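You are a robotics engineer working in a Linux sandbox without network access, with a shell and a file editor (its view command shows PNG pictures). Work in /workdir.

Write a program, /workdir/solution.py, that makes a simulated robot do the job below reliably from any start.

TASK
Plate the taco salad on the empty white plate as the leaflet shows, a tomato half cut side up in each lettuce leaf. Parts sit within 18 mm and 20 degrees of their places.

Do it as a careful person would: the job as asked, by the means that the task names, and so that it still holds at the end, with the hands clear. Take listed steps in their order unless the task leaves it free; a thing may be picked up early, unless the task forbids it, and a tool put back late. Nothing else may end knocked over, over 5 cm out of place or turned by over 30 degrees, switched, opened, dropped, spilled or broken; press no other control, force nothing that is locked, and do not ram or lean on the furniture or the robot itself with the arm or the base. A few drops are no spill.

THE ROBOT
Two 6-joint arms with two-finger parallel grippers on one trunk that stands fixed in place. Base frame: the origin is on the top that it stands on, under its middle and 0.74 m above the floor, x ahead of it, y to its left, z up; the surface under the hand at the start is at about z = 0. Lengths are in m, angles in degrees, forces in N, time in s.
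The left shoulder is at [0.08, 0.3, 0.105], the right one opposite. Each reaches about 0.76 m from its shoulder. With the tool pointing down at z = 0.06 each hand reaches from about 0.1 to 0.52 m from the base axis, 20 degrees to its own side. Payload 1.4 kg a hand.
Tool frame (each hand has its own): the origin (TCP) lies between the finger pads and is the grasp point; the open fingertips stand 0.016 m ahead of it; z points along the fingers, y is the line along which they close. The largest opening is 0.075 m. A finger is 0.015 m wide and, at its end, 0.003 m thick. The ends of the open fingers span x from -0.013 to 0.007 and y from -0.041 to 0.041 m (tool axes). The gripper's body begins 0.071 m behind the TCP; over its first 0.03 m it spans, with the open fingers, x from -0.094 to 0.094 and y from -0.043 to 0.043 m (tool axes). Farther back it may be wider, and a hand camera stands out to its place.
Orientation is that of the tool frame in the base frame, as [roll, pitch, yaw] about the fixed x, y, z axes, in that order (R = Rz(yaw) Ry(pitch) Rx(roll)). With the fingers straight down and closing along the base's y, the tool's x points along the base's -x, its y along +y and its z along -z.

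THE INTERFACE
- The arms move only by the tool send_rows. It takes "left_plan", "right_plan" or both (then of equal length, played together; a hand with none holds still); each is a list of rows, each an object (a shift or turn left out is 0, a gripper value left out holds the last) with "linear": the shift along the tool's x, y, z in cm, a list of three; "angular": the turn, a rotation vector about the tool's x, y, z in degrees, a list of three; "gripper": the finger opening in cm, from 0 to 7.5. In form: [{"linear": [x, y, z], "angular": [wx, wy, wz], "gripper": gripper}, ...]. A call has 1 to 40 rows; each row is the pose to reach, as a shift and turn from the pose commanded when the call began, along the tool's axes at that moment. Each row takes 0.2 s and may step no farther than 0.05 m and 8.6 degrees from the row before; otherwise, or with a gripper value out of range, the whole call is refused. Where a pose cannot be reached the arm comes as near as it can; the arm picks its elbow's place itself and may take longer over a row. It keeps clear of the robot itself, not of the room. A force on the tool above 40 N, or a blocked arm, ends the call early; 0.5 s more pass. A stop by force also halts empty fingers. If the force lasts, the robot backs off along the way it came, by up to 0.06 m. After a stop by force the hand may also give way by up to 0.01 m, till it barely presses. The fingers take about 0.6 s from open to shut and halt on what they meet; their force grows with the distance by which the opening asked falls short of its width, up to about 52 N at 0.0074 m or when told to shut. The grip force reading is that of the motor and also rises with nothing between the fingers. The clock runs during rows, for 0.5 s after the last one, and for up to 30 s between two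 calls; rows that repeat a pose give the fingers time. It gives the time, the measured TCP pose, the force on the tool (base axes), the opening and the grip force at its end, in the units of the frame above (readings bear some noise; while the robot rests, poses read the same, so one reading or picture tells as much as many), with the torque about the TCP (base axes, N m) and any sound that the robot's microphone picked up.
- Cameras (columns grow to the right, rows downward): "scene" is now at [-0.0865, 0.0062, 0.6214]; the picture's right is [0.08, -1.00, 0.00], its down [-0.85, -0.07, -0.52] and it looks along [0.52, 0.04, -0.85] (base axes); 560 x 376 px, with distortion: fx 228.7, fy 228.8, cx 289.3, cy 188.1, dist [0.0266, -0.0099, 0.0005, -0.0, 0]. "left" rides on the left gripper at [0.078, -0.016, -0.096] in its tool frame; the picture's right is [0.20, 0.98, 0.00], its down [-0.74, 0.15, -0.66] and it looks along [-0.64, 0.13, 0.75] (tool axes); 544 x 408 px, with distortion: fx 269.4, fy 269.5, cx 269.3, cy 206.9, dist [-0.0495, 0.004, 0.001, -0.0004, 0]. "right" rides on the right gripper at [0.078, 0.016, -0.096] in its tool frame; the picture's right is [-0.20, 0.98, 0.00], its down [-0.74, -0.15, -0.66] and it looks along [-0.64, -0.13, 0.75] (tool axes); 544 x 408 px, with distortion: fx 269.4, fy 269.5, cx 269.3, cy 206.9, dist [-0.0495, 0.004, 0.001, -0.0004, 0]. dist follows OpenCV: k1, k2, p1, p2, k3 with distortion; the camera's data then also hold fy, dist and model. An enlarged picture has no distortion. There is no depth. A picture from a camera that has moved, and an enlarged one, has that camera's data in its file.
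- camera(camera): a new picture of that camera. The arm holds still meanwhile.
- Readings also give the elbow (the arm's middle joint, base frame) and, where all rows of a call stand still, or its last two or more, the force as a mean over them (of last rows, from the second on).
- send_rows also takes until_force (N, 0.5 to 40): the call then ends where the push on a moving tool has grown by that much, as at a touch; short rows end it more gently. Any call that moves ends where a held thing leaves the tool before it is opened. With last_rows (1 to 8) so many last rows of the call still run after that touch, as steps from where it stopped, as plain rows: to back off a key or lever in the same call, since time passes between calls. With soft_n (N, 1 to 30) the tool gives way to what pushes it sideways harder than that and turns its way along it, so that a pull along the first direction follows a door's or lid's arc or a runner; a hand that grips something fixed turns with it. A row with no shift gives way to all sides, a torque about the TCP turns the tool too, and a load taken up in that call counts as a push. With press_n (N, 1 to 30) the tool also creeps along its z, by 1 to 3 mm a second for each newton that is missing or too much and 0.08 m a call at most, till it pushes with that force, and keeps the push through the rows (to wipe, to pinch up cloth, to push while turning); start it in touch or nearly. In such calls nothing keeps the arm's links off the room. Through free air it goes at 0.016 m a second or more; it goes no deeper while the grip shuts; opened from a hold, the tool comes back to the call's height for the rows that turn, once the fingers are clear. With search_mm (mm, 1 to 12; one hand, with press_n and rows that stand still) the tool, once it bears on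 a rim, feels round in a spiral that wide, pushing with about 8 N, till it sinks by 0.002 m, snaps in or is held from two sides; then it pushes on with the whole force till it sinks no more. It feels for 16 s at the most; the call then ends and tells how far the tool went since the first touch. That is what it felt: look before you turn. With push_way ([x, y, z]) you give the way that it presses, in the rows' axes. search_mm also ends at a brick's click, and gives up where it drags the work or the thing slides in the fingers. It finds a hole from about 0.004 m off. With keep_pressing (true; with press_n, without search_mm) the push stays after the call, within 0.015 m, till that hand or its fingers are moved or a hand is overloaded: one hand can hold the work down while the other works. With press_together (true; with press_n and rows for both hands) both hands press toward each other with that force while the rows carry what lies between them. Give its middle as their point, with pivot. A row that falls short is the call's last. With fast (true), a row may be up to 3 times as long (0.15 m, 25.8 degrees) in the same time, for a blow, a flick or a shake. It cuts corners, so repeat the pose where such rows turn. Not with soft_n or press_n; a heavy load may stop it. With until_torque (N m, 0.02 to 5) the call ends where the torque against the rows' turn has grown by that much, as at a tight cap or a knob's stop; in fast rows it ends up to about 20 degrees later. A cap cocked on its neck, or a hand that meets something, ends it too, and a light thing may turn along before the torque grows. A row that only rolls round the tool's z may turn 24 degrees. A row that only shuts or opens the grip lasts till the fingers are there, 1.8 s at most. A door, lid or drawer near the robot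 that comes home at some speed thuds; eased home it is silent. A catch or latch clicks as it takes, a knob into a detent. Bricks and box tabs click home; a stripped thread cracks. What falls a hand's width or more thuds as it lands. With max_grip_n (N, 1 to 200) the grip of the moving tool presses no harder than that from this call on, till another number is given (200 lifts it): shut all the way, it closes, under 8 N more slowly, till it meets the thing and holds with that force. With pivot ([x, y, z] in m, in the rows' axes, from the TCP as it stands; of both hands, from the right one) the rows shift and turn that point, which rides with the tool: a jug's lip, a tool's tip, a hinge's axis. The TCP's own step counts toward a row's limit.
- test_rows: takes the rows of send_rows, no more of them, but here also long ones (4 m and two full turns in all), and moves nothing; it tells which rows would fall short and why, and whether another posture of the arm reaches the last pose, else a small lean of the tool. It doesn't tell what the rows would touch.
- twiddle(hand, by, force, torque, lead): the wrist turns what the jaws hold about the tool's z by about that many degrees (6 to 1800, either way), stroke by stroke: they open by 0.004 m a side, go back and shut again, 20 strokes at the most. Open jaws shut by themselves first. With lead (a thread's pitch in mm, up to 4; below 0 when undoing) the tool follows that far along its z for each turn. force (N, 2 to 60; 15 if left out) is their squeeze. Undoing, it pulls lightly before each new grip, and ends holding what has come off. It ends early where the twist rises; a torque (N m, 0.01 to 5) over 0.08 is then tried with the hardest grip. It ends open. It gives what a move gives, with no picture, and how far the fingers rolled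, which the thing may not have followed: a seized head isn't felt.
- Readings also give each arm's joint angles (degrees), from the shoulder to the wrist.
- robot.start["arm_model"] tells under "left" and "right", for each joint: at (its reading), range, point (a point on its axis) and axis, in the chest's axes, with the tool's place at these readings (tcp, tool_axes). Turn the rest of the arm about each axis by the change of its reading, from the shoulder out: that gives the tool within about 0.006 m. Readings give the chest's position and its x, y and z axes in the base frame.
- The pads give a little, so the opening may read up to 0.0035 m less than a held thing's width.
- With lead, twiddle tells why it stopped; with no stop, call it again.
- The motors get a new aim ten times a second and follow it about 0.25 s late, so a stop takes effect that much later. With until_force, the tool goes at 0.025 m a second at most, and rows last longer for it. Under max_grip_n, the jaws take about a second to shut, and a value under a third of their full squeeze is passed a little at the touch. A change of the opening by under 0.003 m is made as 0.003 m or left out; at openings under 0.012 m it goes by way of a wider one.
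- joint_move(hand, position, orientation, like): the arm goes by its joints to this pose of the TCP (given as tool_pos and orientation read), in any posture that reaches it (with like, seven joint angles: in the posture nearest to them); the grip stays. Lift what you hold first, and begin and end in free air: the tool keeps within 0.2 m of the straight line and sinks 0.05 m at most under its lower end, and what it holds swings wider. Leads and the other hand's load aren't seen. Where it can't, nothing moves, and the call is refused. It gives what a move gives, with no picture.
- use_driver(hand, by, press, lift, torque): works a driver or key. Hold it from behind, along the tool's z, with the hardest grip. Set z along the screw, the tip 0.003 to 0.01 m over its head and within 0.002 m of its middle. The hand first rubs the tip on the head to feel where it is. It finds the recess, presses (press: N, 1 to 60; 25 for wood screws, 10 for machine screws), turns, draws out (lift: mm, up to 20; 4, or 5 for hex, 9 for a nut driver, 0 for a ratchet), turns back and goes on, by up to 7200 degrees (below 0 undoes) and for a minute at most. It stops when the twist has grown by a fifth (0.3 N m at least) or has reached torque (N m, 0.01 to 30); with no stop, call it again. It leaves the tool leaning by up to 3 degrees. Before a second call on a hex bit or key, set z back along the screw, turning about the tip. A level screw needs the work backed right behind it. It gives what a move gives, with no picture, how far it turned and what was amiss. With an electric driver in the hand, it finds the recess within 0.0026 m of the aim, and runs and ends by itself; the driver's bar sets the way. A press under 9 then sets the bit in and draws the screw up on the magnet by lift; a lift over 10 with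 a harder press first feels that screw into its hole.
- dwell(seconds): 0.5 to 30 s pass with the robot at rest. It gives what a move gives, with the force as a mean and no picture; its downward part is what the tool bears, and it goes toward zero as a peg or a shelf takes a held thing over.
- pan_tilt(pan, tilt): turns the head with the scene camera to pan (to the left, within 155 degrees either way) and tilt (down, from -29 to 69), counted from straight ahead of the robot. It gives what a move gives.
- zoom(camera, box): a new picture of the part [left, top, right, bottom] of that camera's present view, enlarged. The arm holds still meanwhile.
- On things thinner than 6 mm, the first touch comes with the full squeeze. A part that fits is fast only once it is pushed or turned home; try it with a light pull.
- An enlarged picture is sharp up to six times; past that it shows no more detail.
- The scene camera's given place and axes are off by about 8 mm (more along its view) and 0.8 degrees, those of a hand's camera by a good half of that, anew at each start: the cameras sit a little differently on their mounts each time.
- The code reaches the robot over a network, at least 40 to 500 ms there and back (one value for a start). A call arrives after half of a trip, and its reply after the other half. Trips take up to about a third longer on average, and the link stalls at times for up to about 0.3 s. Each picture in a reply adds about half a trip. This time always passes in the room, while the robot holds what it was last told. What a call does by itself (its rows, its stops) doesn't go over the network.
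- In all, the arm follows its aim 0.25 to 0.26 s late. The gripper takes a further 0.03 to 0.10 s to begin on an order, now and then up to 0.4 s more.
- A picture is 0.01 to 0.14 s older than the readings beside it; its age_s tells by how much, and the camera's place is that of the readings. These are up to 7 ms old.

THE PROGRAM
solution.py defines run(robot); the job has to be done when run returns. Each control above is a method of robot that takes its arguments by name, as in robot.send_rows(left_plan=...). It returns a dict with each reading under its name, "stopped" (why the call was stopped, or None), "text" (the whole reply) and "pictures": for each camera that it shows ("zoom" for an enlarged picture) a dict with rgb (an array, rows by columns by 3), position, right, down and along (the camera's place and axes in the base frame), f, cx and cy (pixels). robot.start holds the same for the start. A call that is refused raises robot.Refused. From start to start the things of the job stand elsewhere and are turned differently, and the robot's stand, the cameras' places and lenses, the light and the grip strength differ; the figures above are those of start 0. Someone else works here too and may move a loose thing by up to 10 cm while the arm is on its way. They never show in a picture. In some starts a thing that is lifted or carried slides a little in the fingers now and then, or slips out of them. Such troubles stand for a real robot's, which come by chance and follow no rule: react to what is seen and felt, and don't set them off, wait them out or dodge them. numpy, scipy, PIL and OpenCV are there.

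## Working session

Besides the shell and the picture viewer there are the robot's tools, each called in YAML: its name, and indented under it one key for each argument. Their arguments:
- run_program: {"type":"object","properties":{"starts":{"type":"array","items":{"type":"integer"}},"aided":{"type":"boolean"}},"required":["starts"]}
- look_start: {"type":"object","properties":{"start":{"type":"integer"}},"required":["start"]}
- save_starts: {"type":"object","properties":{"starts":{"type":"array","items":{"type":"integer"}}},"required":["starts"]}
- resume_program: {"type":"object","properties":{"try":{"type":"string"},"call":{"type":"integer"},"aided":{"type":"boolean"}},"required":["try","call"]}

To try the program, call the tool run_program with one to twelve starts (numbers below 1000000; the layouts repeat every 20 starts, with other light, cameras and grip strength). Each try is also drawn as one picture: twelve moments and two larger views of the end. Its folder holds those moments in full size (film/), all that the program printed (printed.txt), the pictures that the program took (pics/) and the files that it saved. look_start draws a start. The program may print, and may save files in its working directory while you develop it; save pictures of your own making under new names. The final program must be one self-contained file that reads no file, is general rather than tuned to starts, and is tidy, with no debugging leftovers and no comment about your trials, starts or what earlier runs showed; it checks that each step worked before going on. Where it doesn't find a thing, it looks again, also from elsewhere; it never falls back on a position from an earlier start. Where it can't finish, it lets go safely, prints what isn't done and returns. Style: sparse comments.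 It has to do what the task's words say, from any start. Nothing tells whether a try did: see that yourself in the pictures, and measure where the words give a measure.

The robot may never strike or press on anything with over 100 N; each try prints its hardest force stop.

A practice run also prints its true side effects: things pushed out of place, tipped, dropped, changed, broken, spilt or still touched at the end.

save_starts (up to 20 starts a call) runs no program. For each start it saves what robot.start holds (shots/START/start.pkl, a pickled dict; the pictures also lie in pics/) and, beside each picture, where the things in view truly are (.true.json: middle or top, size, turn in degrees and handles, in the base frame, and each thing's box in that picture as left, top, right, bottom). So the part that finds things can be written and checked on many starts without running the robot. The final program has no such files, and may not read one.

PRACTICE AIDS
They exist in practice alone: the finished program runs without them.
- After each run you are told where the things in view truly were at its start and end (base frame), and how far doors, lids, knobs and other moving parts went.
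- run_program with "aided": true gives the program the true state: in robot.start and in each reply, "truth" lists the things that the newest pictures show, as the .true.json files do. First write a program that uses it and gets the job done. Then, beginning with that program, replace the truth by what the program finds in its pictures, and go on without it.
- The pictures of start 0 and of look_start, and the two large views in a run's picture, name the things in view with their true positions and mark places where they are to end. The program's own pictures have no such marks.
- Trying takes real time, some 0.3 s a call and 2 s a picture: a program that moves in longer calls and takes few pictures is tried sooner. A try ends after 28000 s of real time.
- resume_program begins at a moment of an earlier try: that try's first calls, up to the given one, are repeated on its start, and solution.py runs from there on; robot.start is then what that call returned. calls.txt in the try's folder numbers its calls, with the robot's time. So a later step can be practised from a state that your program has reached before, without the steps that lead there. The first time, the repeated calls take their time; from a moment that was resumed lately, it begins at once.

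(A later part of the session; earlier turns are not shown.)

```bash
cd /workdir; cat runs/079_start73/log.txt | cut -c1-260
```

```text
calibration [ 0.6 -1.5 -6.6  4.5  0.2  1.2] [(array([ 0.6, -0.7,  0.4, -1.5,  0.9,  2.2]), array([-2.6, -1.2,  1.3])), (array([-1. ,  0.3,  1. ,  1.5,  1.1,  0.4]), array([-9.3,  1.1,  1.4]))] 5.434404869934417
facing 0.3126480624709638 -1.9 plate [291.1 150.5   0. ]
SURVEY 58 11  worst leaf 0.86 
options [(4.0, None, 'l', False), (1002.6, None, 'r', False)]
  hover bowl True (0.39 0.97) shift [10.  -0.8 -3.2] z 0.3 tilt 13 | err [ 4.2 -8.1  1. ] yaw -3 ttilt 11 z 0.033
  narrowed 0.0069 0.1
  canted 0.0077 3.9
  canted 0.0077 3.4
  shut True 0.0077 3.4 tilt 14 opening 29 elbow 87
  in hand 0.46 [-3.   8.  -0.7] [-4.9 -3.   1.1] 0.0078 4.6 | err [-6.8 -5.4  3.3] yaw -6 ttilt 9 z 0.074
  rim [43, 43] 42 [2.1 0.9 1.9]
  set down 2.1 tilt 31 lean 0 off [0. 0. 0.] elbow 154
  miss [-5.7  4.1 -5.8] [ 3.4 -2.7  4.2] then [ 2.7 -1.8  3.3]
  rim [83, 83] 83 [0.3 0.8 0.8]
  put (0.34 1.00) [11.3 -1.8  2.8] yaw 2 tilt 0 | err [ 4.  -3.6  2.8] yaw -3 ttilt 0 z 0.033
SURVEY 89 11  worst leaf 0.57 bow7/3
options [(2.5, None, 'l', False), (3.5, None, 'r', False)]
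  hover bowl True (0.27 0.99) shift [-1.5  0.4  3.4] z 9.6 tilt 0 | err [ 3.8 -3.2  3.6] yaw -3 ttilt 0 z 0.033
  narrowed 0.0047 25.1
  canted 0.0074 4.2
  canted 0.0075 4.5
  shut True 0.0075 4.5 tilt 26 opening 29 elbow 148
  in hand 0.31 [1.4 3.6 1.3] [-4.1 -0.3 -0.2] 0.0075 4.6 | err [ 1.9 -3.8  4. ] yaw -3 ttilt 4 z 0.056
  rim [46, 46] 45 [-1.8 -0.2 -0.4]
  set down 1.9 tilt 30 lean 0 off [0. 0. 0.] elbow 154
  miss [-5.8  4.5 -6. ] [ 2.5 -0.2  3.6] then [ 2.2 -2.6  2.7]
  rim [83, 83] 83 [-0.8  0.3 -0.2]
  put (0.34 1.00) [6.2 0.  2.1] yaw 0 tilt 0 | err [ 2.9 -1.8  2.1] yaw -3 ttilt 0 z 0.033
SURVEY 122 11  worst leaf 0.59 bow5/3
options [(7.2, -68, 'r', False), (7.2, -68, 'l', False)]
  hover leaf True (0.46 1.00) shift [-9.3 -2.8 -1.5] z 5.5 tilt 0 | err [-2.3 -6.8 -2. ] yaw -0 ttilt 0 z 0.018
  shut True 0.0445 2.3 tilt 0 opening 68 elbow 102
  in hand 0.49 [-0.   0.4  0.2] [ 1.3  2.1 -0.7] 0.0445 2.1 | err [ 6.1 -4.4 -2. ] yaw 0 ttilt 12 z 0.096
  rim [47, 48] 47 [-3.8  0.2  2.7]
  set down 6.7 tilt 14 lean 12 off [ 1.3 -3.2  2.6] elbow 75
  rim [70, 70] 70 [-0.6  0.7  0.5]
  put (0.74 1.00) [ 3.  -0.3  1.8] yaw -3 tilt 0 | err [ 2.2 -5.3  1.3] yaw -0 ttilt 0 z 0.017
SURVEY 152 11  worst leaf 0.71 bow5/3 lea3/7
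options [(7.4, 68, 'l', False), (16.7, 0, 'l', False)]
  hover leaf True (0.49 1.00) shift [-3.2  4.4  9.8] z 12.6 tilt 0 | err [ 4.9 -0.9  5.1] yaw -4 ttilt 0 z 0.018
  shut True 0.0443 2.3 tilt 0 opening 68 elbow 72
  detour 20 5.21 3.74
  in hand 0.35 [-0.4 -0.5 -0.2] [ 2.6  0.3 -1.8] 0.0445 2.5 | err [ 4.9 -1.7  0.6] yaw -2 ttilt 12 z 0.091
  rim [49, 49] 50 [ 3.4 -5.3 -1.3]
  set down 5.4 tilt 10 lean 12 off [1.3 3.3 2.6] elbow 115
  rim [68, 68] 67 [1.2 0.3 0.1]
  put (0.44 1.00) [1.1 2.6 2.2] yaw 0 tilt 0 | err [ 7.4 -6.6  1.7] yaw -3 ttilt 0 z 0.017
SURVEY 182 11  worst leaf 0.72 bow5/4 lea3/3 lea3/7
options [(9.8, 0, 'r', True), (23.1, 0, 'r', False)]
  hover leaf True (0.46 1.00) shift [-14.6  -1.4  -0.8] z -1.1 tilt 17 | err [-4.5 -5.9 -1.5] yaw -1 ttilt 15 z 0.016
  touch 44.5 1.2
  STOP 196 stopped in row 1 (right hand): the held thing left the tool; the commanded pose is now the measured one
  SHORT []
  shut True 0.0439 2.4 tilt 4 opening 68 elbow 124
  detour 3 1.0 0.45
  in hand 0.56 [-0.9  0.8 -0.2] [-0.7  3.8 -0. ] 0.0439 2.9 | err [ 4.5 -2.1  3.9] yaw 2 ttilt 6 z 0.051
  rim [46, 46] 56 [ 0.5 -2.7  0.1]
  set down 0.5 tilt 4 lean 6 off [0.  0.  1.8] elbow 100
  rim [99, 99] 99 [-1.3  0.3  0.8]
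  put (0.58 1.00) [-0.4  1.6  3.9] yaw -1 tilt 0 | err [ 4.1 -4.   3.4] yaw -0 ttilt 0 z 0.011
SURVEY 216 11  worst leaf 0.72 bow5/4 lea3/3 lea3/7
options [(17.0, 0, 'l', False), (22.9, 0, 'r', False)]
  hover leaf True (0.45 1.00) shift [ 4.3 -2.4  5.7] z 5.9 tilt 0 | err [ 9.6 -6.9  5.4] yaw -3 ttilt 0 z 0.011
  shut True 0.0445 2.7 tilt 0 opening 68 elbow 101
  detour 12 4.88 1.34
  in hand 0.63 [1.3 0.4 0.9] [ 0.2 -1.6 -1.2] 0.0445 1.8 | err [ 3.3 -8.5  2.9] yaw -3 ttilt 10 z 0.088
  rim [81, 81] 77 [-0.5 -1.1 -2.5]
  set down 13.7 tilt 11 lean 12 off [3.5 0.  3.5] elbow 90
  rim [70, 70] 72 [ 0.9  0.3 -1.1]
  put (0.49 1.00) [5.7 1.  1.1] yaw -1 tilt 0 | err [  4.4 -10.3   0.6] yaw -3 ttilt 0 z 0.017
SURVEY 246 11  worst leaf 0.67 bow2/5 lea3/3 lea3/3 lea3/7
options [(3.6, -68, 'l', False), (4.0, -68, 'r', False)]
  hover tomato True (0.09 1.00) shift [-1.5 -5.4  8.8] z 16.1 tilt 0 | err [ 5.9 -9.4  9.4] yaw -83 ttilt 0 z 0.015
  shut True 0.0293 1.7 tilt 10 opening 52 elbow 42
  in hand 1.04 [-2.1 -1.7 -0.9] [-0.1  0.3  0.1] 0.0293 2.1 | err [ 8.3 -4.4  2.9] yaw -83 ttilt 9 z 0.061
  rim [46, 46] 45 [-11.1  -1.1   0.6]
  set down 4.7 tilt 1 lean 10 off [0.  0.  0.1] elbow 90
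  rim [61, 61] 61 [ 0.8 -0.1 -0. ]
  put (0.09 1.00) [ 7.1 -1.3 -2. ] yaw 6 tilt 0 | err [-1.  -8.4 -1.6] yaw -59 ttilt 0 z 0.017
  lost lime [ 269.7 -210.2   18.6] (6.94 1.00)
SURVEY 282 11  worst leaf 0.61 bow2/5 lea3/3 lea3/3 lea7/6 tom4/4
options [(8.4, 0, 'r', False), (8.9, 0, 'r', False)]
  hover tomato True (0.08 1.00) shift [ 1.2 -2.9 -2.7] z 4.7 tilt 0 | err [ 8.9 -6.6 -2. ] yaw -36 ttilt 0 z 0.015
  shut True 0.0293 1.6 tilt 20 opening 52 elbow 105
  detour 27 0.87 0.81
  in hand 0.64 [ 0.6 -0.6  0.6] [ 0.   0.9 -0. ] 0.0293 1.5 | err [ 0.9 -6.1  2.8] yaw -35 ttilt 12 z 0.061
  rim [37, 37] 38 [-0.4  1.5 -0.8]
  set down 4.8 tilt 23 lean 10 off [0.  0.  0.1] elbow 44
  rim [48, 48] 48 [-0.4  0.7 -0.1]
  put (0.18 0.86) [ 5.3 -1.4 -2. ] yaw 27 tilt 0 | err [ 4.7 -4.8 -1.6] yaw -16 ttilt 0 z 0.017
SURVEY 312 11  worst leaf 0.61 bow2/5 lea3/3 lea3/3 lea7/6 tom2/4 tom4/4
options [(10.0, 68, 'r', True), (17.3, 68, 'r', False)]
  hover tomato True (0.05 1.00) shift [-0.6  1.3 -5.5] z 2.2 tilt 0 | err [ 7.9 -2.2 -4.4] yaw 21 ttilt 0 z 0.015
  touch 29.3 1.1
  shut True 0.0289 2.7 tilt 0 opening 52 elbow 93
  detour 19 0.82 0.42
  in hand 0.7 [-0.9  0.4 -0.3] [-0.   0.3  0. ] 0.0289 2.3 | err [ 1.9 -0.6  2.2] yaw 21 ttilt 1 z 0.048
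  rim [20, 24] 33 [ 1.4 -2.6 -1.4]
  set down 0.0 tilt 1 lean 0 off [ 0. -0.  0.] elbow 107
  rim [55, 55] 60 [-0.5  0.5  0.6]
  put (0.05 1.00) [ 1.8 -0.   1.2] yaw 33 tilt 0 | err [ 4.3 -3.5  1.5] yaw 25 ttilt 0 z 0.008
SURVEY 344 11  worst leaf 0.68 bow2/5 lea3/3 lea3/4 lea7/7 tom2/4 tom4/2
options [(3.7, 68, 'l', False), (18.6, 68, 'r', False)]
  hover tomato True (0.03 1.00) shift [-9.2 -2.8  1.7] z 1.7 tilt 0 | err [-2.9 -7.8  2.1] yaw 19 ttilt 0 z 0.008
  shut True 0.0293 1.5 tilt 0 opening 52 elbow 113
  detour 31 5.04 0.8
  in hand 0.68 [ 0.1 -1.   0.2] [-0.1 -0.1  0.1] 0.0293 1.6 | err [ 2.  -5.8 -4.1] yaw 20 ttilt 1 z 0.069
  rim [47, 47] 46 [7.8 0.6 2.2]
  set down 1.8 tilt 0 lean 0 off [0. 0. 0.] elbow 122
  rim [62, 63] 63 [0.6 0.3 0.1]
  put (0.09 1.00) [-2.7  1.5 -1.4] yaw 87 tilt 0 | err [ 9.4 -6.7 -1. ] yaw 18 ttilt 0 z 0.017
SURVEY 375 11  worst leaf 0.6 bow2/5 lea3/3 lea6/3 lea7/6 tom2/4 tom5/2 tom4/4
options [(2.1, -156, 'l', False), (2.4, 156, 'l', False)]
  hover sour cream True (0.10 1.00) shift [6.2 0.4 4.4] z 8.0 tilt 0 | err [ 9.6 -4.1  1. ] yaw 25 ttilt 0 z 0.022
  shut True 0.0439 10.1 tilt 0 opening 67 elbow 128
  detour 27 3.74 0.38
  in hand 0.39 [0.5 1.1 0.5] [ 0.1  0.6 -0.2] 0.0439 9.5 | err [ 9.4 -5.3  1.4] yaw 26 ttilt 1 z 0.091
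  rim [46, 46] 48 [-5.7  6.5 -0.2]
  set down 0.0 tilt 1 lean 0 off [0. 0. 0.] elbow 131
  rim [61, 61] 60 [-0.2 -0.1  0. ]
  put (0.18 0.96) [-0.8  0.8  3.7] yaw -24 tilt 0 | err [3.  0.5 3.7] yaw 32 ttilt 0 z 0.021
SURVEY 402 11  worst leaf 0.63 bow2/5 lea3/3 lea6/3 lea7/6 tom2/4 tom5/2 tom4/4 sou3/2
options [(2.2, 156, 'l', False), (1001.3, 156, 'r', False)]
  hover salsa True (0.12 1.00) shift [-4.8  0.1  4.7] z 8.4 tilt 0 | err [-1.7 -5.7  1.4] yaw 29 ttilt 0 z 0.022
  shut True 0.0446 5.5 tilt 11 opening 67 elbow 142
  in hand 0.6 [-0.6  0.6 -0.7] [ 0.2 -0.8  0.1] 0.0446 5.6 | err [6.7 4.5 3. ] yaw 28 ttilt 2 z 0.054
  rim [79, 80] 98 [-1.5 -3.1 -0.7]
  set down 0.6 tilt 9 lean 2 off [0.  0.  0.6] elbow 137
  rim [105, 104] 114 [-0.1 -0.6  0.1]
  put (0.28 1.00) [ 1.6 -1.6 -0.1] yaw -3 tilt 0 | err [ 5.9  0.1 -0.1] yaw 27 ttilt 0 z 0.021
SURVEY 430 11  worst leaf 0.62 bow2/5 lea3/3 lea6/3 lea7/6 tom2/4 tom5/2 tom4/4 sou3/1 sal4/2
options [(3.4, -115, 'l', False), (10.1, 115, 'l', False)]
  hover lime True (0.16 1.00) shift [-0.9  6.7  6.4] z 13.2 tilt 0 | err [6.7 2.6 6.2] yaw -3 ttilt 0 z 0.019
  shut True 0.0403 7.4 tilt 0 opening 64 elbow 43
  in hand 0.14 [-0.   1.2 -0.2] [ 0.2 -1.7 -0.9] 0.0403 7.2 | err [ 3.7 -3.2  1.9] yaw -3 ttilt 5 z 0.051
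  rim [45, 45] 48 [-3.1  0.9 -0.9]
  set down 2.3 tilt 4 lean 4 off [0.  0.  1.5] elbow 107
  rim [59, 58] 58 [0.2 0.3 0.1]
  put (0.35 1.00) [-1.  -1.1  0.4] yaw -1 tilt 0 | err [-0.4 -3.6  0.4] yaw -3 ttilt 0 z 0.018
SURVEY 456 11  worst leaf 0.64 bow2/5 lea3/3 lea6/3 lea7/6 tom2/4 tom5/2 tom4/4 sou3/2 sal4/2 lim3/3
options [(9.6, 115, 'r', True), (15.6, 115, 'l', True)]
  hover lime True (0.18 1.00) shift [-2.4 -0.  -2.1] z 4.8 tilt 0 | err [ 5.7 -5.1 -2.2] yaw 0 ttilt 0 z 0.019
  shut True 0.0404 6.9 tilt 0 opening 64 elbow 136
  in hand 0.16 [ 0.4 -1.2  0.2] [-0.2 -0.6 -0.4] 0.0404 6.7 | err [ 4.9 -2.6  1.3] yaw 0 ttilt 1 z 0.052
  rim [41, 53] 58 [-1.4 -8.6  0.9]
  set down 0.3 tilt 0 lean 0 off [ 0. -0.  0.] elbow 105
  rim [73, 73] 74 [ 0.2  8.7 -0.6]
  put (0.38 1.00) [1.1 8.1 3.3] yaw -1 tilt 0 | err [ 4.6 -4.4  3.3] yaw -0 ttilt 0 z 0.012
SURVEY 483 11  worst leaf 0.77 bow3/5 lea3/3 lea6/3 lea7/8 tom2/4 tom5/2 tom4/4 sou3/2 sal4/2 lim3/3
options [(9.2, 115, 'l', False), (14.5, 115, 'r', False)]
  hover lime True (0.47 1.00) shift [-0.4  4.   3.3] z 3.6 tilt 0 | err [ 6.3 -1.4  3.6] yaw -4 ttilt 0 z 0.012
  shut True 0.0408 4.5 tilt 10 opening 61 elbow 112
  detour 8 2.99 1.13
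  in hand 0.64 [ 0.   0.  -0.1] [ 1.3 -0.5 -0.9] 0.0408 4.6 | err [ 7.5 -5.1 -0.4] yaw -3 ttilt 4 z 0.091
  rim [112, 112] 112 [0.5 1.9 1.4]
  set down 7.1 tilt 13 lean 4 off [-3.2 -1.5  1. ] elbow 139
  rim [97, 97] 114 [0.5 1.1 0.3]
  put (0.57 1.00) [-3.1  0.1  3.7] yaw -1 tilt 0 | err [ 8.8 -2.5  3.7] yaw -3 ttilt 0 z 0.018
SURVEY 508 11  worst leaf 0.79 bow2/5 lea3/3 lea6/3 lea7/8 tom2/4 tom5/2 tom4/4 sou3/2 sal4/2 lim4/7 lim3/3
The taco salad is plated.
FINAL tries {('bowl', None): 2.0} cpu 63
SCORE bow5/4 lea9/0 lea10/1 lea13/-11 tom10 tom15 tom18 sou5 sal7 lim9/3 lim4/2
```

```bash
cd /workdir; cat dev/spy.py; cat src/d_calib.py
```

```text
import pickle, time, atexit
VIEWS = []
import builtins
LOGF = open('log.txt', 'w')


def print(*a):
    builtins.print(*a, file=LOGF, flush=True)
    if not str(a[0]).startswith((' ', 'SURVEY', 'options', 'calibration', 'facing')) or str(a[0]).startswith(('  STOP', '  SOUND')):
        builtins.print(*a)


def score(things, facing):
    plate = np.array([t for t in things if t['name'] == 'serving plate'][0]['centre'])
    out = []
    for step in STEPS:
        for kind, b in step:
            a = facing + (b or 0) * DEG
            spot = plate + (b is not None) * CIRCLE * heading(np.array(a))
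            c = [t for t in things if KIND.get(t['name']) == kind]
            if not c:
                out.append(kind[:3] + '?')
                continue
            t = min(c, key=lambda t: np.linalg.norm((t['centre'] - spot)[:2]))
            turn = wrap(t['yaw'] - (a + FACING[kind]) / DEG, 180 if kind == 'leaf' else 360) if kind in FACING else None
            out.append(f"{kind[:3]}{np.linalg.norm((t['centre'] - spot)[:2]) * 1e3:.0f}" + (f"/{turn:.0f}" if turn is not None else '') + (f"t{t['tilt']}" if t.get('tilt', 0) > 3 else ''))
    return ' '.join(out)


def keep_view(label, view, part, before, arm):
    VIEWS.append(dict(label=label, view=dict(view.__dict__), kind=part.kind, T=part.T, before=before, tool=arm.tool, width=arm.width, side=arm.side, truth=TRUE['things'], n=TRUE['robot'].n))


np.set_printoptions(linewidth=200, suppress=True, precision=1, legacy='1.25')
VERB = 1
TRUE = {'things': [], 'robot': None, 'calls': []}
KIND = {'filled tortilla bowl': 'bowl', 'salsa pot': 'salsa', 'sour cream pot': 'sour cream', 'lettuce leaf': 'leaf', 'vine tomato half': 'tomato', 'lime wedge': 'lime'}


def log(*a, level=1):
    if level <= VERB:
        print(*[np.round(x, 2) if isinstance(x, tuple) and x and isinstance(x[0], float) and 0 else ('(%.2f %.2f)' % x if isinstance(x, tuple) and x and isinstance(x[0], (float, np.floating)) else x) for x in a])


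class Spy:
    def __init__(self, robot):
        self.r, self.start, self.Refused = robot, robot.start, robot.Refused
        self.n = 0
        TRUE['robot'] = self

    def __getattr__(self, name):
        def call(**k):
            reply = getattr(self.r, name)(**k)
            self.n += 1
            if reply.get('truth') and reply.get('pictures'):
                TRUE['things'] = reply['truth']
            if reply.get('stopped'):
                print('  STOP', self.n, reply['stopped'])
            for line in reply['text'].split('\n'):
                if 'sound' in line or 'heard' in line:
                    print('  SOUND', self.n, line)
            TRUE['calls'].append((name, k, {a: b for a, b in reply.items() if a != 'text'}))
            return reply
        return call


def truth_of(part):
    near = [t for t in TRUE['things'] if KIND.get(t['name']) == part.kind]
    if not near:
        return ''
    t = min(near, key=lambda t: np.linalg.norm(np.array(t['centre']) - part.T[:3, 3]))
    return f"| err {(part.T[:3, 3] - t['centre']) * 1e3} yaw {wrap(yaw_of(part.T) / DEG - t['yaw'], 180):.0f} ttilt {t['tilt']} z {t['centre'][2]}"


def report(cook):
    t = cook.table
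    out = []
    for place in cook.tries:
        p = cook.occupant(place, 2)
        if p:
            out.append(f"{place[0][:3]}{cook.fault(p, place)*10:.0f}/{p.verdict[0]*10:.0f}")
    TRUE.setdefault('parts', []).append((TRUE['robot'].n, t.plate, [(p.kind, p.T) for p in t.parts]))
    worst = max(t.parts, key=lambda p: p.verdict[0])
    print('SURVEY', TRUE['robot'].n, len(t.parts), t.missing() or '', 'worst', worst.kind, round(worst.verdict[0], 2), ' '.join(out))


def final(cook):
    atexit.unregister(final)
    pickle.dump(VIEWS, open('views.pkl', 'wb'))
    pickle.dump((dict(TRUE['robot'].start), TRUE['calls'], TRUE.get('parts'), cook.head.seat, cook.head.white, cook.table.leaflet, cook.table.facing, [(a.offsets, a.seat, a.white) for a in cook.arms]), open('calls.pkl', 'wb'))
    print('FINAL tries', {k: round(v, 1) for k, v in cook.tries.items() if v > 1.3}, 'cpu', round(time.process_time()))
    if TRUE['things'] and cook.table.facing is not None:
        cook.head.look()
        print('SCORE', score(TRUE['things'], round(cook.table.facing / (15 * DEG)) * 15 * DEG))


def slant(tool):
    return round(np.degrees(np.arccos(min(1, -tool[2, 2]))))


# ------------------------------------------------ plate, leaflet, calibration

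FLOOR, BOARD = 0.006, 0.007
PLATE_RIM = ring(0.146, 0.0225, count=144)
SHEET = np.array([[0.0, 0.21, 0.003], [0.0, -0.21, 0.003], [0.146, -0.21, 0.266], [0.146, 0.21, 0.266]])
FINGERTIPS = np.array([[0.004, -0.0397, 0.016], [0.004, 0.0397, 0.016]])


def best_on_grid(score, centre, steps, counts):
    axes = [c + s * np.arange(-n, n + 1) for c, s, n in zip(centre, steps, counts)]
    grid = np.stack(np.meshgrid(*axes), -1).reshape(-1, len(axes))
    scores = np.concatenate([score(part) for part in np.array_split(grid, len(grid) // 4000 + 1)])
    return grid[scores.argmax()], scores.max()


def woodiness(view):
    """High on wood, low on china; not a number on food and on the robot's dark parts."""
    red, green, blue = cv2.split(cv2.GaussianBlur(view.rgb.astype(np.float32), (0, 0), 0.8))
    other = (np.maximum(red, blue) < 45) | (green > 1.1 * red) | (red > 2.2 * green)
    return np.where(grown(other, 2) | view.blocked, np.nan, (red - blue) / (red + blue + 10))


def rim_edges(view, T, plate, reach):
    """Points of the plate's rim, with where they show in the picture and the edge's normal there."""
    points = (PLATE_RIM + plate)[(PLATE_RIM + plate - T[:3, 3]) @ T[:3, 2] > 0.04]
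    pixels = view.project(points, T)
    along = view.project(points + np.cross(UP, points - plate) * 0.01, T) - pixels
    normals = along[:, ::-1] * [-1, 1] / (np.linalg.norm(along, axis=1, keepdims=True) + 1e-9)
    steps = np.arange(-reach - 1.25, reach + 1.3, 0.25)
    profile = sample(woodiness(view), pixels[:, None] + steps[:, None] * normals[:, None])
    rise = np.nan_to_num(profile[:, 10:] - profile[:, :-10])
    found = rise.max(1) > 0.12
    return points[found] - plate, (pixels + steps[rise.argmax(1) + 5, None] * normals)[found], normals[found]


def rim_misfit(view, T, plate, edges):
    points, pixels, normals = edges
    return ((view.project(points + plate, T) - pixels) * normals).sum(1)


def find_rim(view):
    """The plate's middle on the table and the edges of its rim. The camera may be nearer or farther than given."""
    field = woodiness(view)

    def score(spots):
        inner, outer = (sample(field, view.project(np.c_[spots, np.zeros(len(spots))][:, None]
                                                   + ring(r, 0.0225, count=36))) for r in (0.137, 0.156))
        return np.nan_to_num(np.clip(outer - inner, -0.2, 0.2)).mean(1)

    xy, strength = best_on_grid(score, (0.36, 0.0), (0.006, 0.006), (48, 64))
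    if strength < 0.08:
        return None, None
    spot, eye = np.r_[xy, 0], view.T[:3, 3] - PLATE_RIM.mean(0)
    for reach in np.array([0.015, 0.007, 0.004]) * view.focal[0] / np.linalg.norm(spot - eye):
        edges = rim_edges(view, view.T, spot, reach)
        spot = least_squares(lambda p: np.r_[rim_misfit(view, view.T, p, edges), p[2] / 0.02], spot, loss='soft_l1').x
    return (eye + (spot - eye) * eye[2] / (eye - spot)[2], edges) if len(edges[0]) > 50 else (None, None)


def find_leaflet(view, plate):
    """The pose of the middle of the leaflet's foot, with x away from the reader, or None."""
    blue = np.log(cv2.GaussianBlur(view.rgb[..., 2].astype(np.float32), (0, 0), 0.8) + 5)
    sides = np.roll(SHEET, -1, 0) - SHEET
    outline = (SHEET + np.linspace(0.05, 0.95, 12)[:, None, None] * sides).reshape(-1, 3)
    inward = np.tile(np.roll(sides / np.linalg.norm(sides, axis=1, keepdims=True), -1, 0), (12, 1))

    def contrast(rows, band):
        turn = rot_z(rows[:, 2])
        T = pose(turn, plate) @ pose(rot(np.outer(rows[:, 3], [0, 1, 0])), rows[:, :3] * [1, 1, 0])
        inner, outer = (sample(blue, view.project(apply(T, outline + side * band * inward))) for side in (1, -1))
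        return np.nan_to_num(np.tanh((inner - outer) / 0.35)).mean(1)

    best, _ = best_on_grid(lambda rows: contrast(rows, 0.01),
                           (0.2, 0, 0, 0), (0.012, 0.015, 4 * DEG, 0), (11, 11, 18, 0))
    for step in (0.004, 0.002, 0.001):
        best, strength = best_on_grid(lambda rows: contrast(rows, 0.003 + step), best,
                                      step * np.array([1, 1, 4, 5]), (5, 4, 4, 3))
    return pose(rot_z(best[2]), plate) @ pose(p=best[:3] * [1, 1, 0]) if strength > 0.45 else None


def table_direction(view, near):
    """The direction square to the table's long edges, close to this one."""
    wood = colours(view, 300)['wood']
    edge = view.on_level(np.argwhere(wood & ~shrunk(wood, 1))[:, ::-1], 0)
    angles = near + np.arange(-7, 7.1, 0.25) * DEG
    counts = np.array([[np.histogram(edge @ way, np.arange(-1 + phase, 1 + phase - 0.003, 0.006))[0]
                        for phase in (0, 0.002, 0.004)] for way in heading(angles)])
    return angles[(counts ** 3).sum((1, 2)).argmax()]


def fingertips(view, T):
    """Where the tips of the open fingers show against the plate, given the camera's pose in the tool frame."""
    grey = cv2.GaussianBlur(view.rgb.max(2).astype(np.float32), (0, 0), 0.7)
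    tips = np.full((2, 2), np.nan)
    for tip, (u, v) in zip(tips, view.project(FINGERTIPS, T).astype(int)):
        window = grey[v - 35:v + 50, u - 35:u + 35]
        dark = window < (np.percentile(window, 3) + np.median(window)) / 2 - 0.1 * np.median(window)
        fingers = [blob for blob in blobs(dark, 60) if blob[-1].any() and not blob[0].any()]
        if fingers:
            rows, columns = np.nonzero(max(fingers, key=np.sum))
            tip[:] = columns[rows <= rows.min() + 2].mean() + u - 35, rows.min() - 0.5 + v - 35
    return tips


def match_rim(view, plate, tcp, spread, reaches):
    """The plate's rim in a hand's picture, and the shift and turn of the hand that explain it."""
    def moved(x):
        return nudged(pose(p=tcp), x) @ pose(p=-tcp) @ view.T

    x, spread = np.zeros(6), np.repeat(spread, 3)
    for reach in reaches:
        edges = rim_edges(view, moved(x), plate, reach)
        x = least_squares(lambda x: np.r_[rim_misfit(view, moved(x), plate, edges) / 3, x / spread / 3], x,
                          loss='cauchy', f_scale=max(reach / 15, 0.25), x_scale=spread, ftol=1e-3).x
    return edges, x


def plate_colour(view, plate):
    inside = view.cover(ring(0.1, FLOOR) + plate)
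    bright = view.rgb.max(2) > 0.7 * np.percentile(view.rgb.max(2)[inside], 80)
    return np.median(view.rgb[inside & bright], 0)


def calibrate(head, rounds):
    """Fits the joints' offsets and the cameras' seats to the plate's rim and the fingertips.

    A round is an arm, its views of the plate with the poses read, and a view from the head."""
    data = []
    for arm, shots, overview in rounds:
        plate, rim = find_rim(overview)
        tips = np.nanmedian([fingertips(view, inv(read) @ view.given) for view, read in shots], 0)
        edges = [match_rim(view, plate, read[:3, 3], (0.02, 0.15), (45, 30, 20, 10, 5, 3))[0] for view, read in shots]
        data.append((plate, tips, rim, edges))
    per_arm = np.repeat([0.1, 0.035, 0.004, 0.007], [2, 6, 3, 3])
    spread = np.r_[0.005, 0.005, 0.012, [0.01] * 3, np.tile(per_arm, len(rounds))]

    def misfit(x):
        result = [x / spread]
        for (arm, shots, overview), (plate, tips, rim, edges), y in zip(rounds, data, x[6:].reshape(-1, 14)):
            plate, seat = plate + [y[0], y[1], 0], nudged(arm.mount, y[8:]) @ inv(arm.mount)
            T = head.view.given @ nudged(np.eye(4), x[:6]) @ inv(head.view.given) @ overview.given
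            result.append(rim_misfit(overview, T, plate, rim) * 60 / overview.focal[0])
            for (view, read), seen in zip(shots, edges):
                T = arm.true_pose(read, y[2:8]) @ seat @ inv(read) @ view.given
                result.append(rim_misfit(view, T, plate, seen) * 0.1)
            result.append(np.nan_to_num(view.project(FINGERTIPS, seat @ inv(read) @ view.given) - tips).ravel())
        return np.concatenate(result)

    fit = least_squares(misfit, np.zeros(len(spread)), x_scale=spread, loss='soft_l1', ftol=1e-4)
    head.seat = nudged(np.eye(4), fit.x[:6])
    for (arm, _, _), y in zip(rounds, fit.x[6:].reshape(-1, 14)):
        arm.offsets, arm.seat = y[2:8], nudged(arm.mount, y[8:]) @ inv(arm.mount)
    log('calibration', fit.x[:6] * 1e3, [(np.degrees(y[2:8]), y[8:11] * 1e3) for y in fit.x[6:].reshape(-1, 14)], fit.cost)  #D
```

```bash
cd /workdir; cat src/e_table.py; grep -h "SCORE" runs/077_*/log.txt runs/079_*/log.txt; grep -H "^facing" runs/07[79]_*/log.txt
```

```text
# --------------------------------------------------------------- the table

STOCK = {'bowl': 1, 'salsa': 1, 'sour cream': 1, 'leaf': 3, 'lime': 2, 'tomato': 3}
SEEDS = {'bowl': ('green', 300, 0.04), 'salsa': ('ripe', 350, 0.03), 'sour cream': ('blue', 100, 0.027),
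         'leaf': ('leafy', 700, 0.018), 'lime': ('leafy', 300, 0.016), 'tomato': ('scarlet', 130, 0.015)}
TIPPING = {'bowl': 0.08, 'salsa': 0.08, 'sour cream': 0.08, 'leaf': 0.12, 'lime': 0.15, 'tomato': 0.4}
TILES = [[(0, 1), (0, -1), (-0.7, -1), (-0.7, 1), (-1, 0)], [(0, -2), (0, 2), (-1, -2), (-1, 2), (1, -1.5), (1, 1.5)]]
LEAF_FLOOR = 0.003
# A part that has slipped from the fingers may lie this high, on top of another.
PERCHES = (0.0, 0.018, 0.034)


class Part:
    def __init__(self, kind, T, doubt=0.0, perch=0.0):
        self.kind, self.T, self.doubt, self.perch, self.stops = kind, T, doubt, perch, 0
        self.seen, self.verdict = None, (0.0, 0.0)  #D

    @property
    def points(self):
        return apply(self.T, SHAPES[self.kind])

    def surroundings(self, margin):
        return np.vstack([self.points + step for step in ring(margin, 0, count=4)])


def tipping_cost(kind, tilt):
    usual = tilt / TIPPING[kind]
    if kind == 'tomato':
        return np.interp(tilt / DEG, (0, 58, 75, 160, 175), (0, 0.02, 0.25, 0.25, 0.06))
    return 0.008 * np.minimum(usual, 4) + (0 if kind == 'lime' else 0.05 * np.maximum(usual - 4, 0) ** 2)


def mirrored(T, eye):
    """The other pose of a tomato half that has the same outline: its cut face turned toward the eye, or away."""
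    face = apply(T, 0.008 * UP)
    sight = (face - eye) / np.linalg.norm(face - eye)
    axis = T[:3, 2] - 2 * (T[:3, 2] @ sight) * sight
    other = pose(rot(swing(axis)), face - 0.008 * axis)
    rise = Part('tomato', other).points[:, 2].min() - Part('tomato', T).points[:, 2].min()
    return shifted(other, -rise * sight / sight[2])


def holds(leaf, T):
    return leaf.kind == 'leaf' and np.linalg.norm(apply(inv(leaf.T), T[:3, 3])[:2] / (0.036, 0.018)) < 1


def resting(kind, T, level):
    """The poses T, raised or lowered till the part stands on this level."""
    return shifted(T, np.multiply.outer(level - apply(T, SHAPES[kind])[..., 2].min(-1), UP))


class Table:
    """What is known of the things on the table."""

    def __init__(self, head):
        self.head, self.parts, self.disproved, self.fallen = head, [], [], set()
        self.plate = self.leaflet = self.facing = None

    @property
    def layout(self):
        return pose(rot_z(self.facing), self.plate)

    def on_plate(self, T):
        return gap(T, pose(p=self.plate)) < 0.135

    def missing(self):
        return [kind for kind, count in STOCK.items() if sum(part.kind == kind for part in self.parts) < count]

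    def ground(self, matcher, kind, T):
        """The height of what a part stands on, and how unsure that is."""
        if self.on_plate(T):
            return FLOOR + LEAF_FLOOR * (kind == 'tomato' and any(holds(part, T) for part in self.parts)), 0.002
        if kind in ('bowl', 'salsa', 'sour cream'):
            return 0.004, 0.004
        around = apply(T, SHAPES[kind] * [1.3, 1.3, 0]) * [1, 1, 0]
        pale = (matcher.at('white', pose(), around) > 0).sum()
        wood = (matcher.at('wood', pose(), around) > 0).sum()
        return (BOARD if pale > 2 * wood else 0.0), (0.002 if min(pale, wood) < 0.1 * (pale + wood) else 0.004)

    def level(self, matcher, kind, T, perch):
        level, unsure = (perch, 0.007) if perch else self.ground(matcher, kind, T)
        return level, np.hypot(unsure, matcher.view.height_doubt)

    def fit(self, matcher, kind, T, reach, lean=np.eye(3), perch=0.0):
        """A standing part's pose near T, and the verdict on it. It has this lean unless another fits far better."""
        eye = matcher.view.T[:3, 3]
        matcher.hide([part for part in self.parts if not holds(part, T) and not holds(Part(kind, T), part.T)
                      and 0.03 < gap(part.T, T) < 0.16
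                      and np.linalg.norm(part.T[:3, 3] - eye) < np.linalg.norm(T[:3, 3] - eye)])
        start = T

        def cost(poses):
            rise = apply(poses, SHAPES[kind][::3])[..., 2].min(1) - level
            astray = np.linalg.norm(poses[:, :2, 3] - start[:2, 3], axis=1) / (2 * reach)
            return (matcher.misfit(kind, poses) + 0.02 * (rise / unsure) ** 2 + 0.01 * astray ** 2
                    + tipping_cost(kind, tilt_of(poses)))

        tip = TIPPING[kind]
        level, unsure = self.level(matcher, kind, T, perch)
        if reach > 0.008:
            grid = shifted(T, np.mgrid[-7:8, -7:8, :1].reshape(3, -1).T * reach / 3)
            T = grid[(cost(grid) - 0.4 * matcher.in_sight(kind, grid)).argmin()]
        T = search(cost, T, [0.005, 0.005, 0.002, tip, tip, 0.2], 12)
        if kind == 'bowl':
            turned = T @ pose(rot_z(np.arange(48) * 7.5 * DEG))
            T = turned[cost(turned).argmin()]
        level, unsure = self.level(matcher, kind, T, perch)
        guesses = [T, mirrored(T, eye)] if kind == 'tomato' and tilt_of(T) > 0.4 else [T]
        fits = np.array([search(cost, guess, [0.002, 0.002, 0.002, tip / 2, tip / 2, 0.05], 10) for guess in guesses])
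        tipped = fits[cost(fits).argmin()]
        plain = pose(lean @ rot_z(yaw_of(tipped)), tipped[:3, 3])
        plain = search(cost, resting(kind, plain, level), [0.003, 0.003, 0.002, 0, 0, 0.08], 9)
        costs = cost(np.array([plain, tipped]))
        self.gain = costs[0] - costs[1], tilt_of(tipped)  #D
        T = plain if costs[0] < costs[1] + (0.11 if kind == 'leaf' else 0.07) else tipped
        return T, matcher.verdict(kind, T)

    def track(self, matcher, part, reach, close=False):
        """Finds a known part again near where it was. Tells whether it is there; None if the view doesn't show."""
        matcher.hide([])
        if matcher.in_sight(part.kind, part.T) < 0.3:
            return None
        keep_lean = close and part.kind != 'tomato'
        T, verdict = self.fit(matcher, part.kind, part.T, reach, rot(swing(part.T[:3, 2]) * keep_lean), part.perch)
        for perch in PERCHES if close and part.kind in self.fallen else ():
            guess = shifted(levelled(T), matcher.view.lift(T[:3, 3], perch - part.perch))
            other, misfit = self.fit(matcher, part.kind, guess, reach, perch=perch)
            log('  perch', perch, round(misfit, 2), 'against', part.perch, round(verdict, 2))  #D
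            if misfit < min(verdict - 0.03, 0.7):
                T, verdict, part.perch = other, misfit, perch
        share, expected = matcher.in_sight(part.kind, T), matcher.in_sight(part.kind, part.T)
        part.verdict = verdict, share  #D
        if verdict < 1 and (share > 0.75 or share > 0.45 and (close or gap(T, part.T) > 0.008)):
            part.T = T
            return True
        gone = expected > 0.3 and matcher.verdict(part.kind, part.T) > 1.6 and (verdict > 1.3 or share < 0.12)
        return False if gone else None

    def possible(self, spot):
        ahead, aside, _ = apply(inv(self.leaflet), spot)
        return (ahead < 0 or abs(aside) > 0.26) and 0.06 < np.linalg.norm(spot[:2]) < 0.9 and spot[0] > -0.05

    def detect(self, matchers):
        """Adds the missing parts that show in these views, keeping the best matches of each kind."""
        for kind in self.missing():
            known, tried, cut_off = len(self.parts), set(), []
            room = STOCK[kind] - sum(part.kind == kind for part in self.parts)
            for matcher in matchers * 2 if kind in ('leaf', 'lime', 'tomato') else matchers:
                for spots in self.unexplained(matcher, kind):
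                    if (matcher, *spots[1]) not in tried:
                        tried.add((matcher, *spots[1]))
                        for perch in PERCHES if kind in self.fallen else PERCHES[:1]:
                            cut_off += self.try_at(matcher, kind, spots + matcher.view.lift(spots, perch), perch)
            for part in cut_off:
                if not self.twin(part):
                    spot = part.T[:3, 3]
                    self.try_at(Matcher(self.head.zoom(part.surroundings(0.06)), spot), kind, spot[None], part.perch)
            self.parts[known:] = sorted(self.parts[known:], key=lambda part: part.doubt)[:room]

    def twin(self, part):
        """The known part that lies where this one would."""
        return next((other for other in self.parts
                     if gap(other.T, part.T) < 0.02 and (part.kind, other.kind) != ('tomato', 'leaf')), None)

    def unexplained(self, matcher, kind):
        """For each patch of this kind's colour that no known part covers, its middle and its thickest spot."""
        name, least, height = SEEDS[kind]
        mask = filled(grown(matcher.masks[name], 0.001 * matcher.scale))
        for part in self.parts:
            if part.kind != 'leaf' or kind != 'tomato':
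                mask &= ~grown(matcher.view.cover(part.points), 0.003 * matcher.scale)
        for blob in blobs(mask, least * 1e-6 * matcher.scale ** 2):
            thickest = np.unravel_index(depth_inside(blob).argmax(), blob.shape)[::-1]
            spots = matcher.view.on_level([np.argwhere(blob).mean(0)[::-1], thickest], height)
            if self.possible(spots[0]):
                yield spots

    def try_at(self, matcher, kind, spots, perch):
        """Adds a part that fits near these spots; one that the picture's edge cuts off is given back instead."""
        turns = rot_z(np.arange(24) * 15 * DEG)
        if kind == 'tomato':
            turns = np.concatenate([turns[::2] @ rot([tip, 0, 0]) for tip in (0.0, 0.45, 0.9, 3.0)])
        offsets = np.vstack([ring(radius, 0, count=8) for radius in (0.001, 0.006, 0.013, 0.025)])
        if kind == 'bowl':
            spots = spots - 0.007 * UP
        poses = pose(turns[:, None, None], spots[:, None] + offsets).reshape(-1, 4, 4)
        poses = resting(kind, poses, perch or 0.005)
        matcher.hide([])
        scores = matcher.misfit(kind, poses)
        if scores.min() > 0.85:
            return []
        T, verdict = self.fit(matcher, kind, poses[scores.argmin()], 0.005, perch=perch)
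        log('  try', kind, T[:3, 3] * 1e3, round(scores.min(), 2), round(verdict, 2), round(matcher.in_sight(kind, T), 2), level=2)  #D
        refuted = sum(old.kind == kind and old.perch == perch and gap(old.T, T) < 0.02 for old in self.disproved)
        part = Part(kind, T, verdict + 0.4 * refuted + 0.12 * bool(perch), perch)
        if (np.abs(matcher.view.project(part.points) / matcher.view.size - 0.5) > 0.5).any():
            return [part] if verdict < 1 else []
        twin = self.twin(part)
        around = ring(np.abs(SHAPES[kind]).max() + 0.012, 0) + T[:3, 3] * [1, 1, 0]
        ground = np.fmax(*(matcher.at(name, pose(), around) for name in ('wood', 'white')))
        if verdict < 0.9 and matcher.in_sight(kind, T) > 0.3 and (self.on_plate(T) or (ground > 0).mean() > 0.2):
            part.verdict = verdict, 1  #D
            if twin is None:
                self.parts.append(part)
            elif twin.kind == kind and part.doubt < twin.doubt:
                twin.T, twin.doubt, twin.perch = T, part.doubt, perch
        return []

    def follow_plate(self, view):
        """Takes the plate's place from this view, and with it that of what lies on it. Gives how far it has moved."""
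        plate = find_rim(view)[0]
        if plate is None:
            return 0.0
        moved = np.linalg.norm(plate - self.plate)
        for part in self.parts:
            if moved > 0.006 and self.on_plate(part.T):
                part.T = shifted(part.T, plate - self.plate)
        self.plate = plate
        return moved

    def survey(self):
        """Looks at all parts from the head, and searches the table for those that aren't where they were."""
        self.follow_plate(self.head.look())
        waiting = sorted(self.parts, key=lambda part: part.T[0, 3])
        centres, matchers = [self.plate], []
        while centres:
            centre = centres.pop()
            near = [part for part in waiting if gap(part.T, pose(p=centre)) < 0.2]
            points = [part.surroundings(0.03) for part in near]
            view = self.head.zoom(np.vstack(points + [ring(0.165, 0.02) + centre] * (centre is self.plate)))
            if centre is self.plate:
                self.follow_plate(view)
            matcher = Matcher(view, centre)
            for part in near:
                waiting.remove(part)
                if self.track(matcher, part, 0.005) is False:
                    log('  lost', part.kind, part.T[:3, 3] * 1e3, part.verdict)  #D
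                    self.parts.remove(part)
            matchers.append(matcher)
            centres = [part.T[:3, 3] for part in waiting[:1]]
        known = list(self.parts)
        for tiles in TILES:
            if self.missing() or any(part.doubt > 0.75 for part in self.parts[len(known):]):
                centres = [apply(self.layout, np.array([0.03 + 0.24 * x, 0.27 * y, 0.02])) for x, y in tiles]
                matchers += [Matcher(self.head.zoom(ring(0.2, 0) + centre), centre) for centre in centres]
                self.parts = list(known)
                self.detect(matchers)
SCORE bow4/2 lea4/5 lea8/1 lea5/5 tom11 tom11 tom1 sou1 sal3 lim2/1 lim11/4
SCORE bow3/-13 lea9/-19 lea5/-1 lea4/-2 tom9 tom6 tom7 sou5 sal2 lim3/-1 lim2/-2
SCORE bow6/-2 lea1/0 lea7/-1 lea4/-1 tom1 tom9 tom5 sou1 sal2 lim5/-2 lim2/-1
SCORE bow4/2 lea3/0 lea3/-2 lea0/-1 tom0 tom6t14 tom2 sou2 sal6 lim6/-1 lim2/-1
SCORE bow8/0 lea2/3 lea3/-1 lea5/-1 tom11 tom4 tom8 sou1 sal4 lim6/-2 lim3/1
SCORE bow7/-4 lea4/-5 lea4/-8 lea4/-1 tom10 tom6 tom9 sou2 sal0 lim10/-2 lim2/1
SCORE bow2/-2 lea5/3 lea5/-3 lea6/0 tom8 tom5 tom8 sou2 sal4 lim3/1 lim2/0
SCORE bow4/-2 lea3/-1 lea9/1 lea5/-2 tom3 tom10 tom5 sou0 sal2 lim5/-4 lim3/-2
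SCORE bow3/1 lea6/2 lea6/1 lea7/0 tom9 tom9 tom8 sou3 sal4 lim2/-1 lim4/2
SCORE bow2/-7 lea3/-2 lea5/0 lea4/-1 tom1 tom4 tom7 sou4 sal3 lim3/0 lim2/0
SCORE bow4/5 lea4/2 lea6/-1 lea5/-1 tom4 tom7 tom6 sou3 sal4 lim2/2 lim7/0
SCORE bow4/-1 lea2/2 lea6/-1 lea5/0 tom4 tom6 tom8 sou1 sal5 lim1/1 lim3/0
SCORE bow2/2 lea6/8 lea6/-7 lea4/0 tom10 tom5 tom6 sou2 sal2 lim1/0 lim1/0
SCORE bow1/2 lea7/3 lea8/2 lea8/2 tom7 tom10 tom7 sou6 sal4 lim4/1 lim7/1
SCORE bow1/-2 lea2/2 lea1/5 lea4/0 tom5 tom2 tom6 sou1 sal4 lim5/2 lim4/0
SCORE bow4/0 lea2/0 lea6/2 lea1/0 tom3 tom4 tom0 sou2 sal1 lim2/0 lim2/-1
SCORE bow5/4 lea9/0 lea10/1 lea13/-11 tom10 tom15 tom18 sou5 sal7 lim9/3 lim4/2
SCORE bow3/0 lea2/8 lea7/0 lea3/1 tom5t8 tom7 tom6 sou3 sal2 lim1/0 lim2/2
SCORE bow3/-2 lea7/-5 lea7/0 lea5/-1 tom9 tom8 tom5 sou2 sal2 lim4/-1 lim3/1
SCORE bow3/-3 lea10/-6 lea7/-5 lea8/-4 tom13 tom9 tom13 sou2 sal4 lim6/-2 lim8/-2
SCORE bow1/-3 lea5/-1 lea10/-3 lea4/-1 tom7 tom12 tom8 sou2 sal1 lim5/-2 lim6/1
SCORE bow6/-2 lea4/-2 lea3/-1 lea4/-3 tom5 tom6 tom6 sou1 sal2 lim3/-2 lim4/-2
SCORE bow8/-1 lea6/2 lea4/0 lea9/-7 tom12 tom9 tom12 sou0 sal0 lim7/-3 lim3/1
SCORE bow4/1 lea2/1 lea2/-1 lea3/1 tom6 tom4 tom4 sou2 sal3 lim2/1 lim1/1
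runs/077_start53/log.txt:facing -0.9791831180523285 -4.2 plate [289.  152.7   0. ]
runs/077_start54/log.txt:facing -46.66653505558137 -46.2 plate [387.5 112.8   0. ]
runs/077_start56/log.txt:facing 0.6249012916860243 2.6 plate [343.4   6.    0. ]
runs/077_start60/log.txt:facing 0.6252961249419272 0.1 plate [349.6  -3.4   0. ]
runs/077_start61/log.txt:facing 0.3126480624709638 -1.9 plate [366.2   2.4   0. ]
runs/077_start62/log.txt:facing 0.35447924299425654 0.4 plate [321.3  12.4   0. ]
runs/077_start63/log.txt:facing -0.3542818263663051 -1.6 plate [348.9 110.6   0. ]
runs/077_start65/log.txt:facing 0.7498025833720485 1.2 plate [304.3 101.8   0. ]
runs/077_start67/log.txt:facing -1.208366236104658 -4.5 plate [340.2  40.1   0. ]
runs/077_start68/log.txt:facing -0.437549354156988 -0.7 plate [367.   99.4   0. ]
runs/077_start70/log.txt:facing -0.041633763895341416 0.5 plate [354.8 104.7   0. ]
runs/077_start72/log.txt:facing 0.833662361046586 0.6 plate [342.   6.   0.]
runs/079_start64/log.txt:facing 0.1667324722093171 0.9 plate [359.9 102.4   0. ]
runs/079_start66/log.txt:facing -0.604281826366305 -1.6 plate [363.9 142.6   0. ]
runs/079_start69/log.txt:facing -0.5210142985756224 1.5 plate [356.   98.1   0. ]
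runs/079_start71/log.txt:facing 0.4167324722093172 0.9 plate [302.4   1.2   0. ]
runs/079_start73/log.txt:facing 0.3126480624709638 -1.9 plate [291.1 150.5   0. ]
runs/079_start74/log.txt:facing -45.12509870831398 -45.4 plate [386.7 113.1   0. ]
runs/079_start75/log.txt:facing 0.7083662361046585 0.5 plate [352.8 103.2   0. ]
runs/079_start77/log.txt:facing -1.4373519375290362 -1.9 plate [351.2 105.5   0. ]
runs/079_start78/log.txt:facing 0.041633763895341416 -0.5 plate [310.  101.1   0. ]
runs/079_start79/log.txt:facing 0.437549354156988 0.7 plate [268.7   9.6   0. ]
runs/079_start82/log.txt:facing -0.12470387505807275 0.1 plate [326.5   9.9   0. ]
runs/079_start94/log.txt:facing -44.20836623610466 -44.5 plate [385.2 112.2   0. ]
```

```bash
cd /workdir/dev; cat t_disturb.py; cat lib.py | head -40; ls ../runs/079_start73; tail -30 ../runs/079_start73/printed.txt | cut -c1-300
```

```text
from rep import *
import re
tot={}
for d in sorted(glob.glob('/workdir/runs/'+sys.argv[1]+'/views.pkl')):
    V=pickle.load(open(d,'rb')); name=d.split('/')[3]
    L=[l for l in open(d.replace('views.pkl','log.txt')) if l.startswith(('  set down','  put'))]
    downs=[L[i-1] if i and L[i-1].startswith('  set down') else '' for i,l in enumerate(L) if l.startswith('  put')]
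    k=-1
    for a,b in zip(V,V[1:]):
        if b['label']!='put': continue
        k+=1
        if a['label']!='hand': continue
        m=re.search(r'set down (\S+) tilt (\d+) lean (\d+).*elbow (\d+)',downs[k])
        key=b['kind']+(' lean' if m and int(m[3])>=14 and b['kind']=='tomato' else ''); tot.setdefault(key,[0,0]); tot[key][0]+=1; hit=False
        for t in a['truth']:
            if t['name'] not in KIND and 'plate' not in t['name']: continue
            if np.linalg.norm(np.array(t['centre'])-a['T'][:3,3])<0.02 and KIND.get(t['name'])==a['kind']: continue
            c=[u for u in b['truth'] if u['name']==t['name']]
            if not c: continue
            u=min(c,key=lambda u:np.linalg.norm(np.array(u['centre'])-t['centre']))
            dd=np.linalg.norm(np.array(u['centre'])-t['centre'])*1e3; dy=wrap(u['yaw']-t['yaw'],360)
            if 3.5<dd<30 or dd<30 and abs(dy)>4 and 'tomato' not in t['name']:
                hit=True; print(name,b['n'],b['side'][0],b['kind'],m.groups() if m else '','->',t['name'][-10:],round(dd),round(dy))
        tot[key][1]+=hit
print(tot)
import pickle,glob,sys,os
for _f in sorted(glob.glob('/workdir/src/[a-y]_*.py')): exec(compile(open(_f).read(),_f,'exec'))
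VERB=1
def log(*a,level=1):
    if level<=VERB: print(*a)
np.set_printoptions(linewidth=200,suppress=True,precision=1,legacy='1.25')
def load(run): return pickle.load(open(glob.glob(f'/workdir/runs/{run}*/rec.pkl')[0],'rb'))
def sheet(ims,cols,size,name='/tmp/a.png'):
    ims=[cv2.resize(np.ascontiguousarray(i[...,::-1]),size,interpolation=cv2.INTER_AREA) for i in ims]
    while len(ims)%cols: ims.append(ims[0]*0)
    cv2.imwrite(name,np.vstack([np.hstack(ims[i:i+cols]) for i in range(0,len(ims),cols)]))
class FakeRobot:
    def __init__(s,st): s.start=st
RUNS=['006_start0']+['007_start%d'%s for s in (1,2,7,9,12,14,15,16,17)]
def loadr(run): return pickle.load(open(f'/workdir/runs/{run}/rec.pkl','rb'))
def white(rec,st,cam):
    r=[r for r in rec if r['cam']==cam and r['what'] in('all','calib')][0]
    v=View(r['pic']); m=v.cover(ring(0.08,0)+np.array(st['truth'][0]['centre']))&(v.rgb.max(2)>70)
    return np.median(v.rgb[m],0)
KIND={'filled tortilla bowl':'bowl','salsa pot':'salsa','sour cream pot':'sour cream','lettuce leaf':'leaf','vine tomato half':'tomato','lime wedge':'lime'}
def calibrated(run):
    """views with calibrated poses, truth shifted into the calibration's frame"""
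    st,rec=loadr(run); seat,c=pickle.load(open(f'/tmp/cal_{run}.pkl','rb'))
    arms={s:Arm(FakeRobot(st),s) for s in c}; full=View(rec[0]['pic']); out=[]
    for r in rec:
        v=View(r['pic'])
        if r['cam']=='scene': v.T=full.given@seat@inv(full.given)@v.given
        else:
            a=arms[r['cam']]; v.tool=a.true_pose(r['read'],c[a.side][0]); v.T=v.tool@c[a.side][1]@inv(r['read'])@v.given
        v.white=white(rec,st,r['cam']); r['view']=v
    return st,rec
calls.pkl
calls.txt
film
film.png
log.txt
pics
printed.txt
solution.py
views.pkl
  STOP 196 stopped in row 1 (right hand): the held thing left the tool; the commanded pose is now the measured one
The taco salad is plated.
FINAL tries {('bowl', None): 2.0} cpu 63
SCORE bow5/4 lea9/0 lea10/1 lea13/-11 tom10 tom15 tom18 sou5 sal7 lim9/3 lim4/2
```

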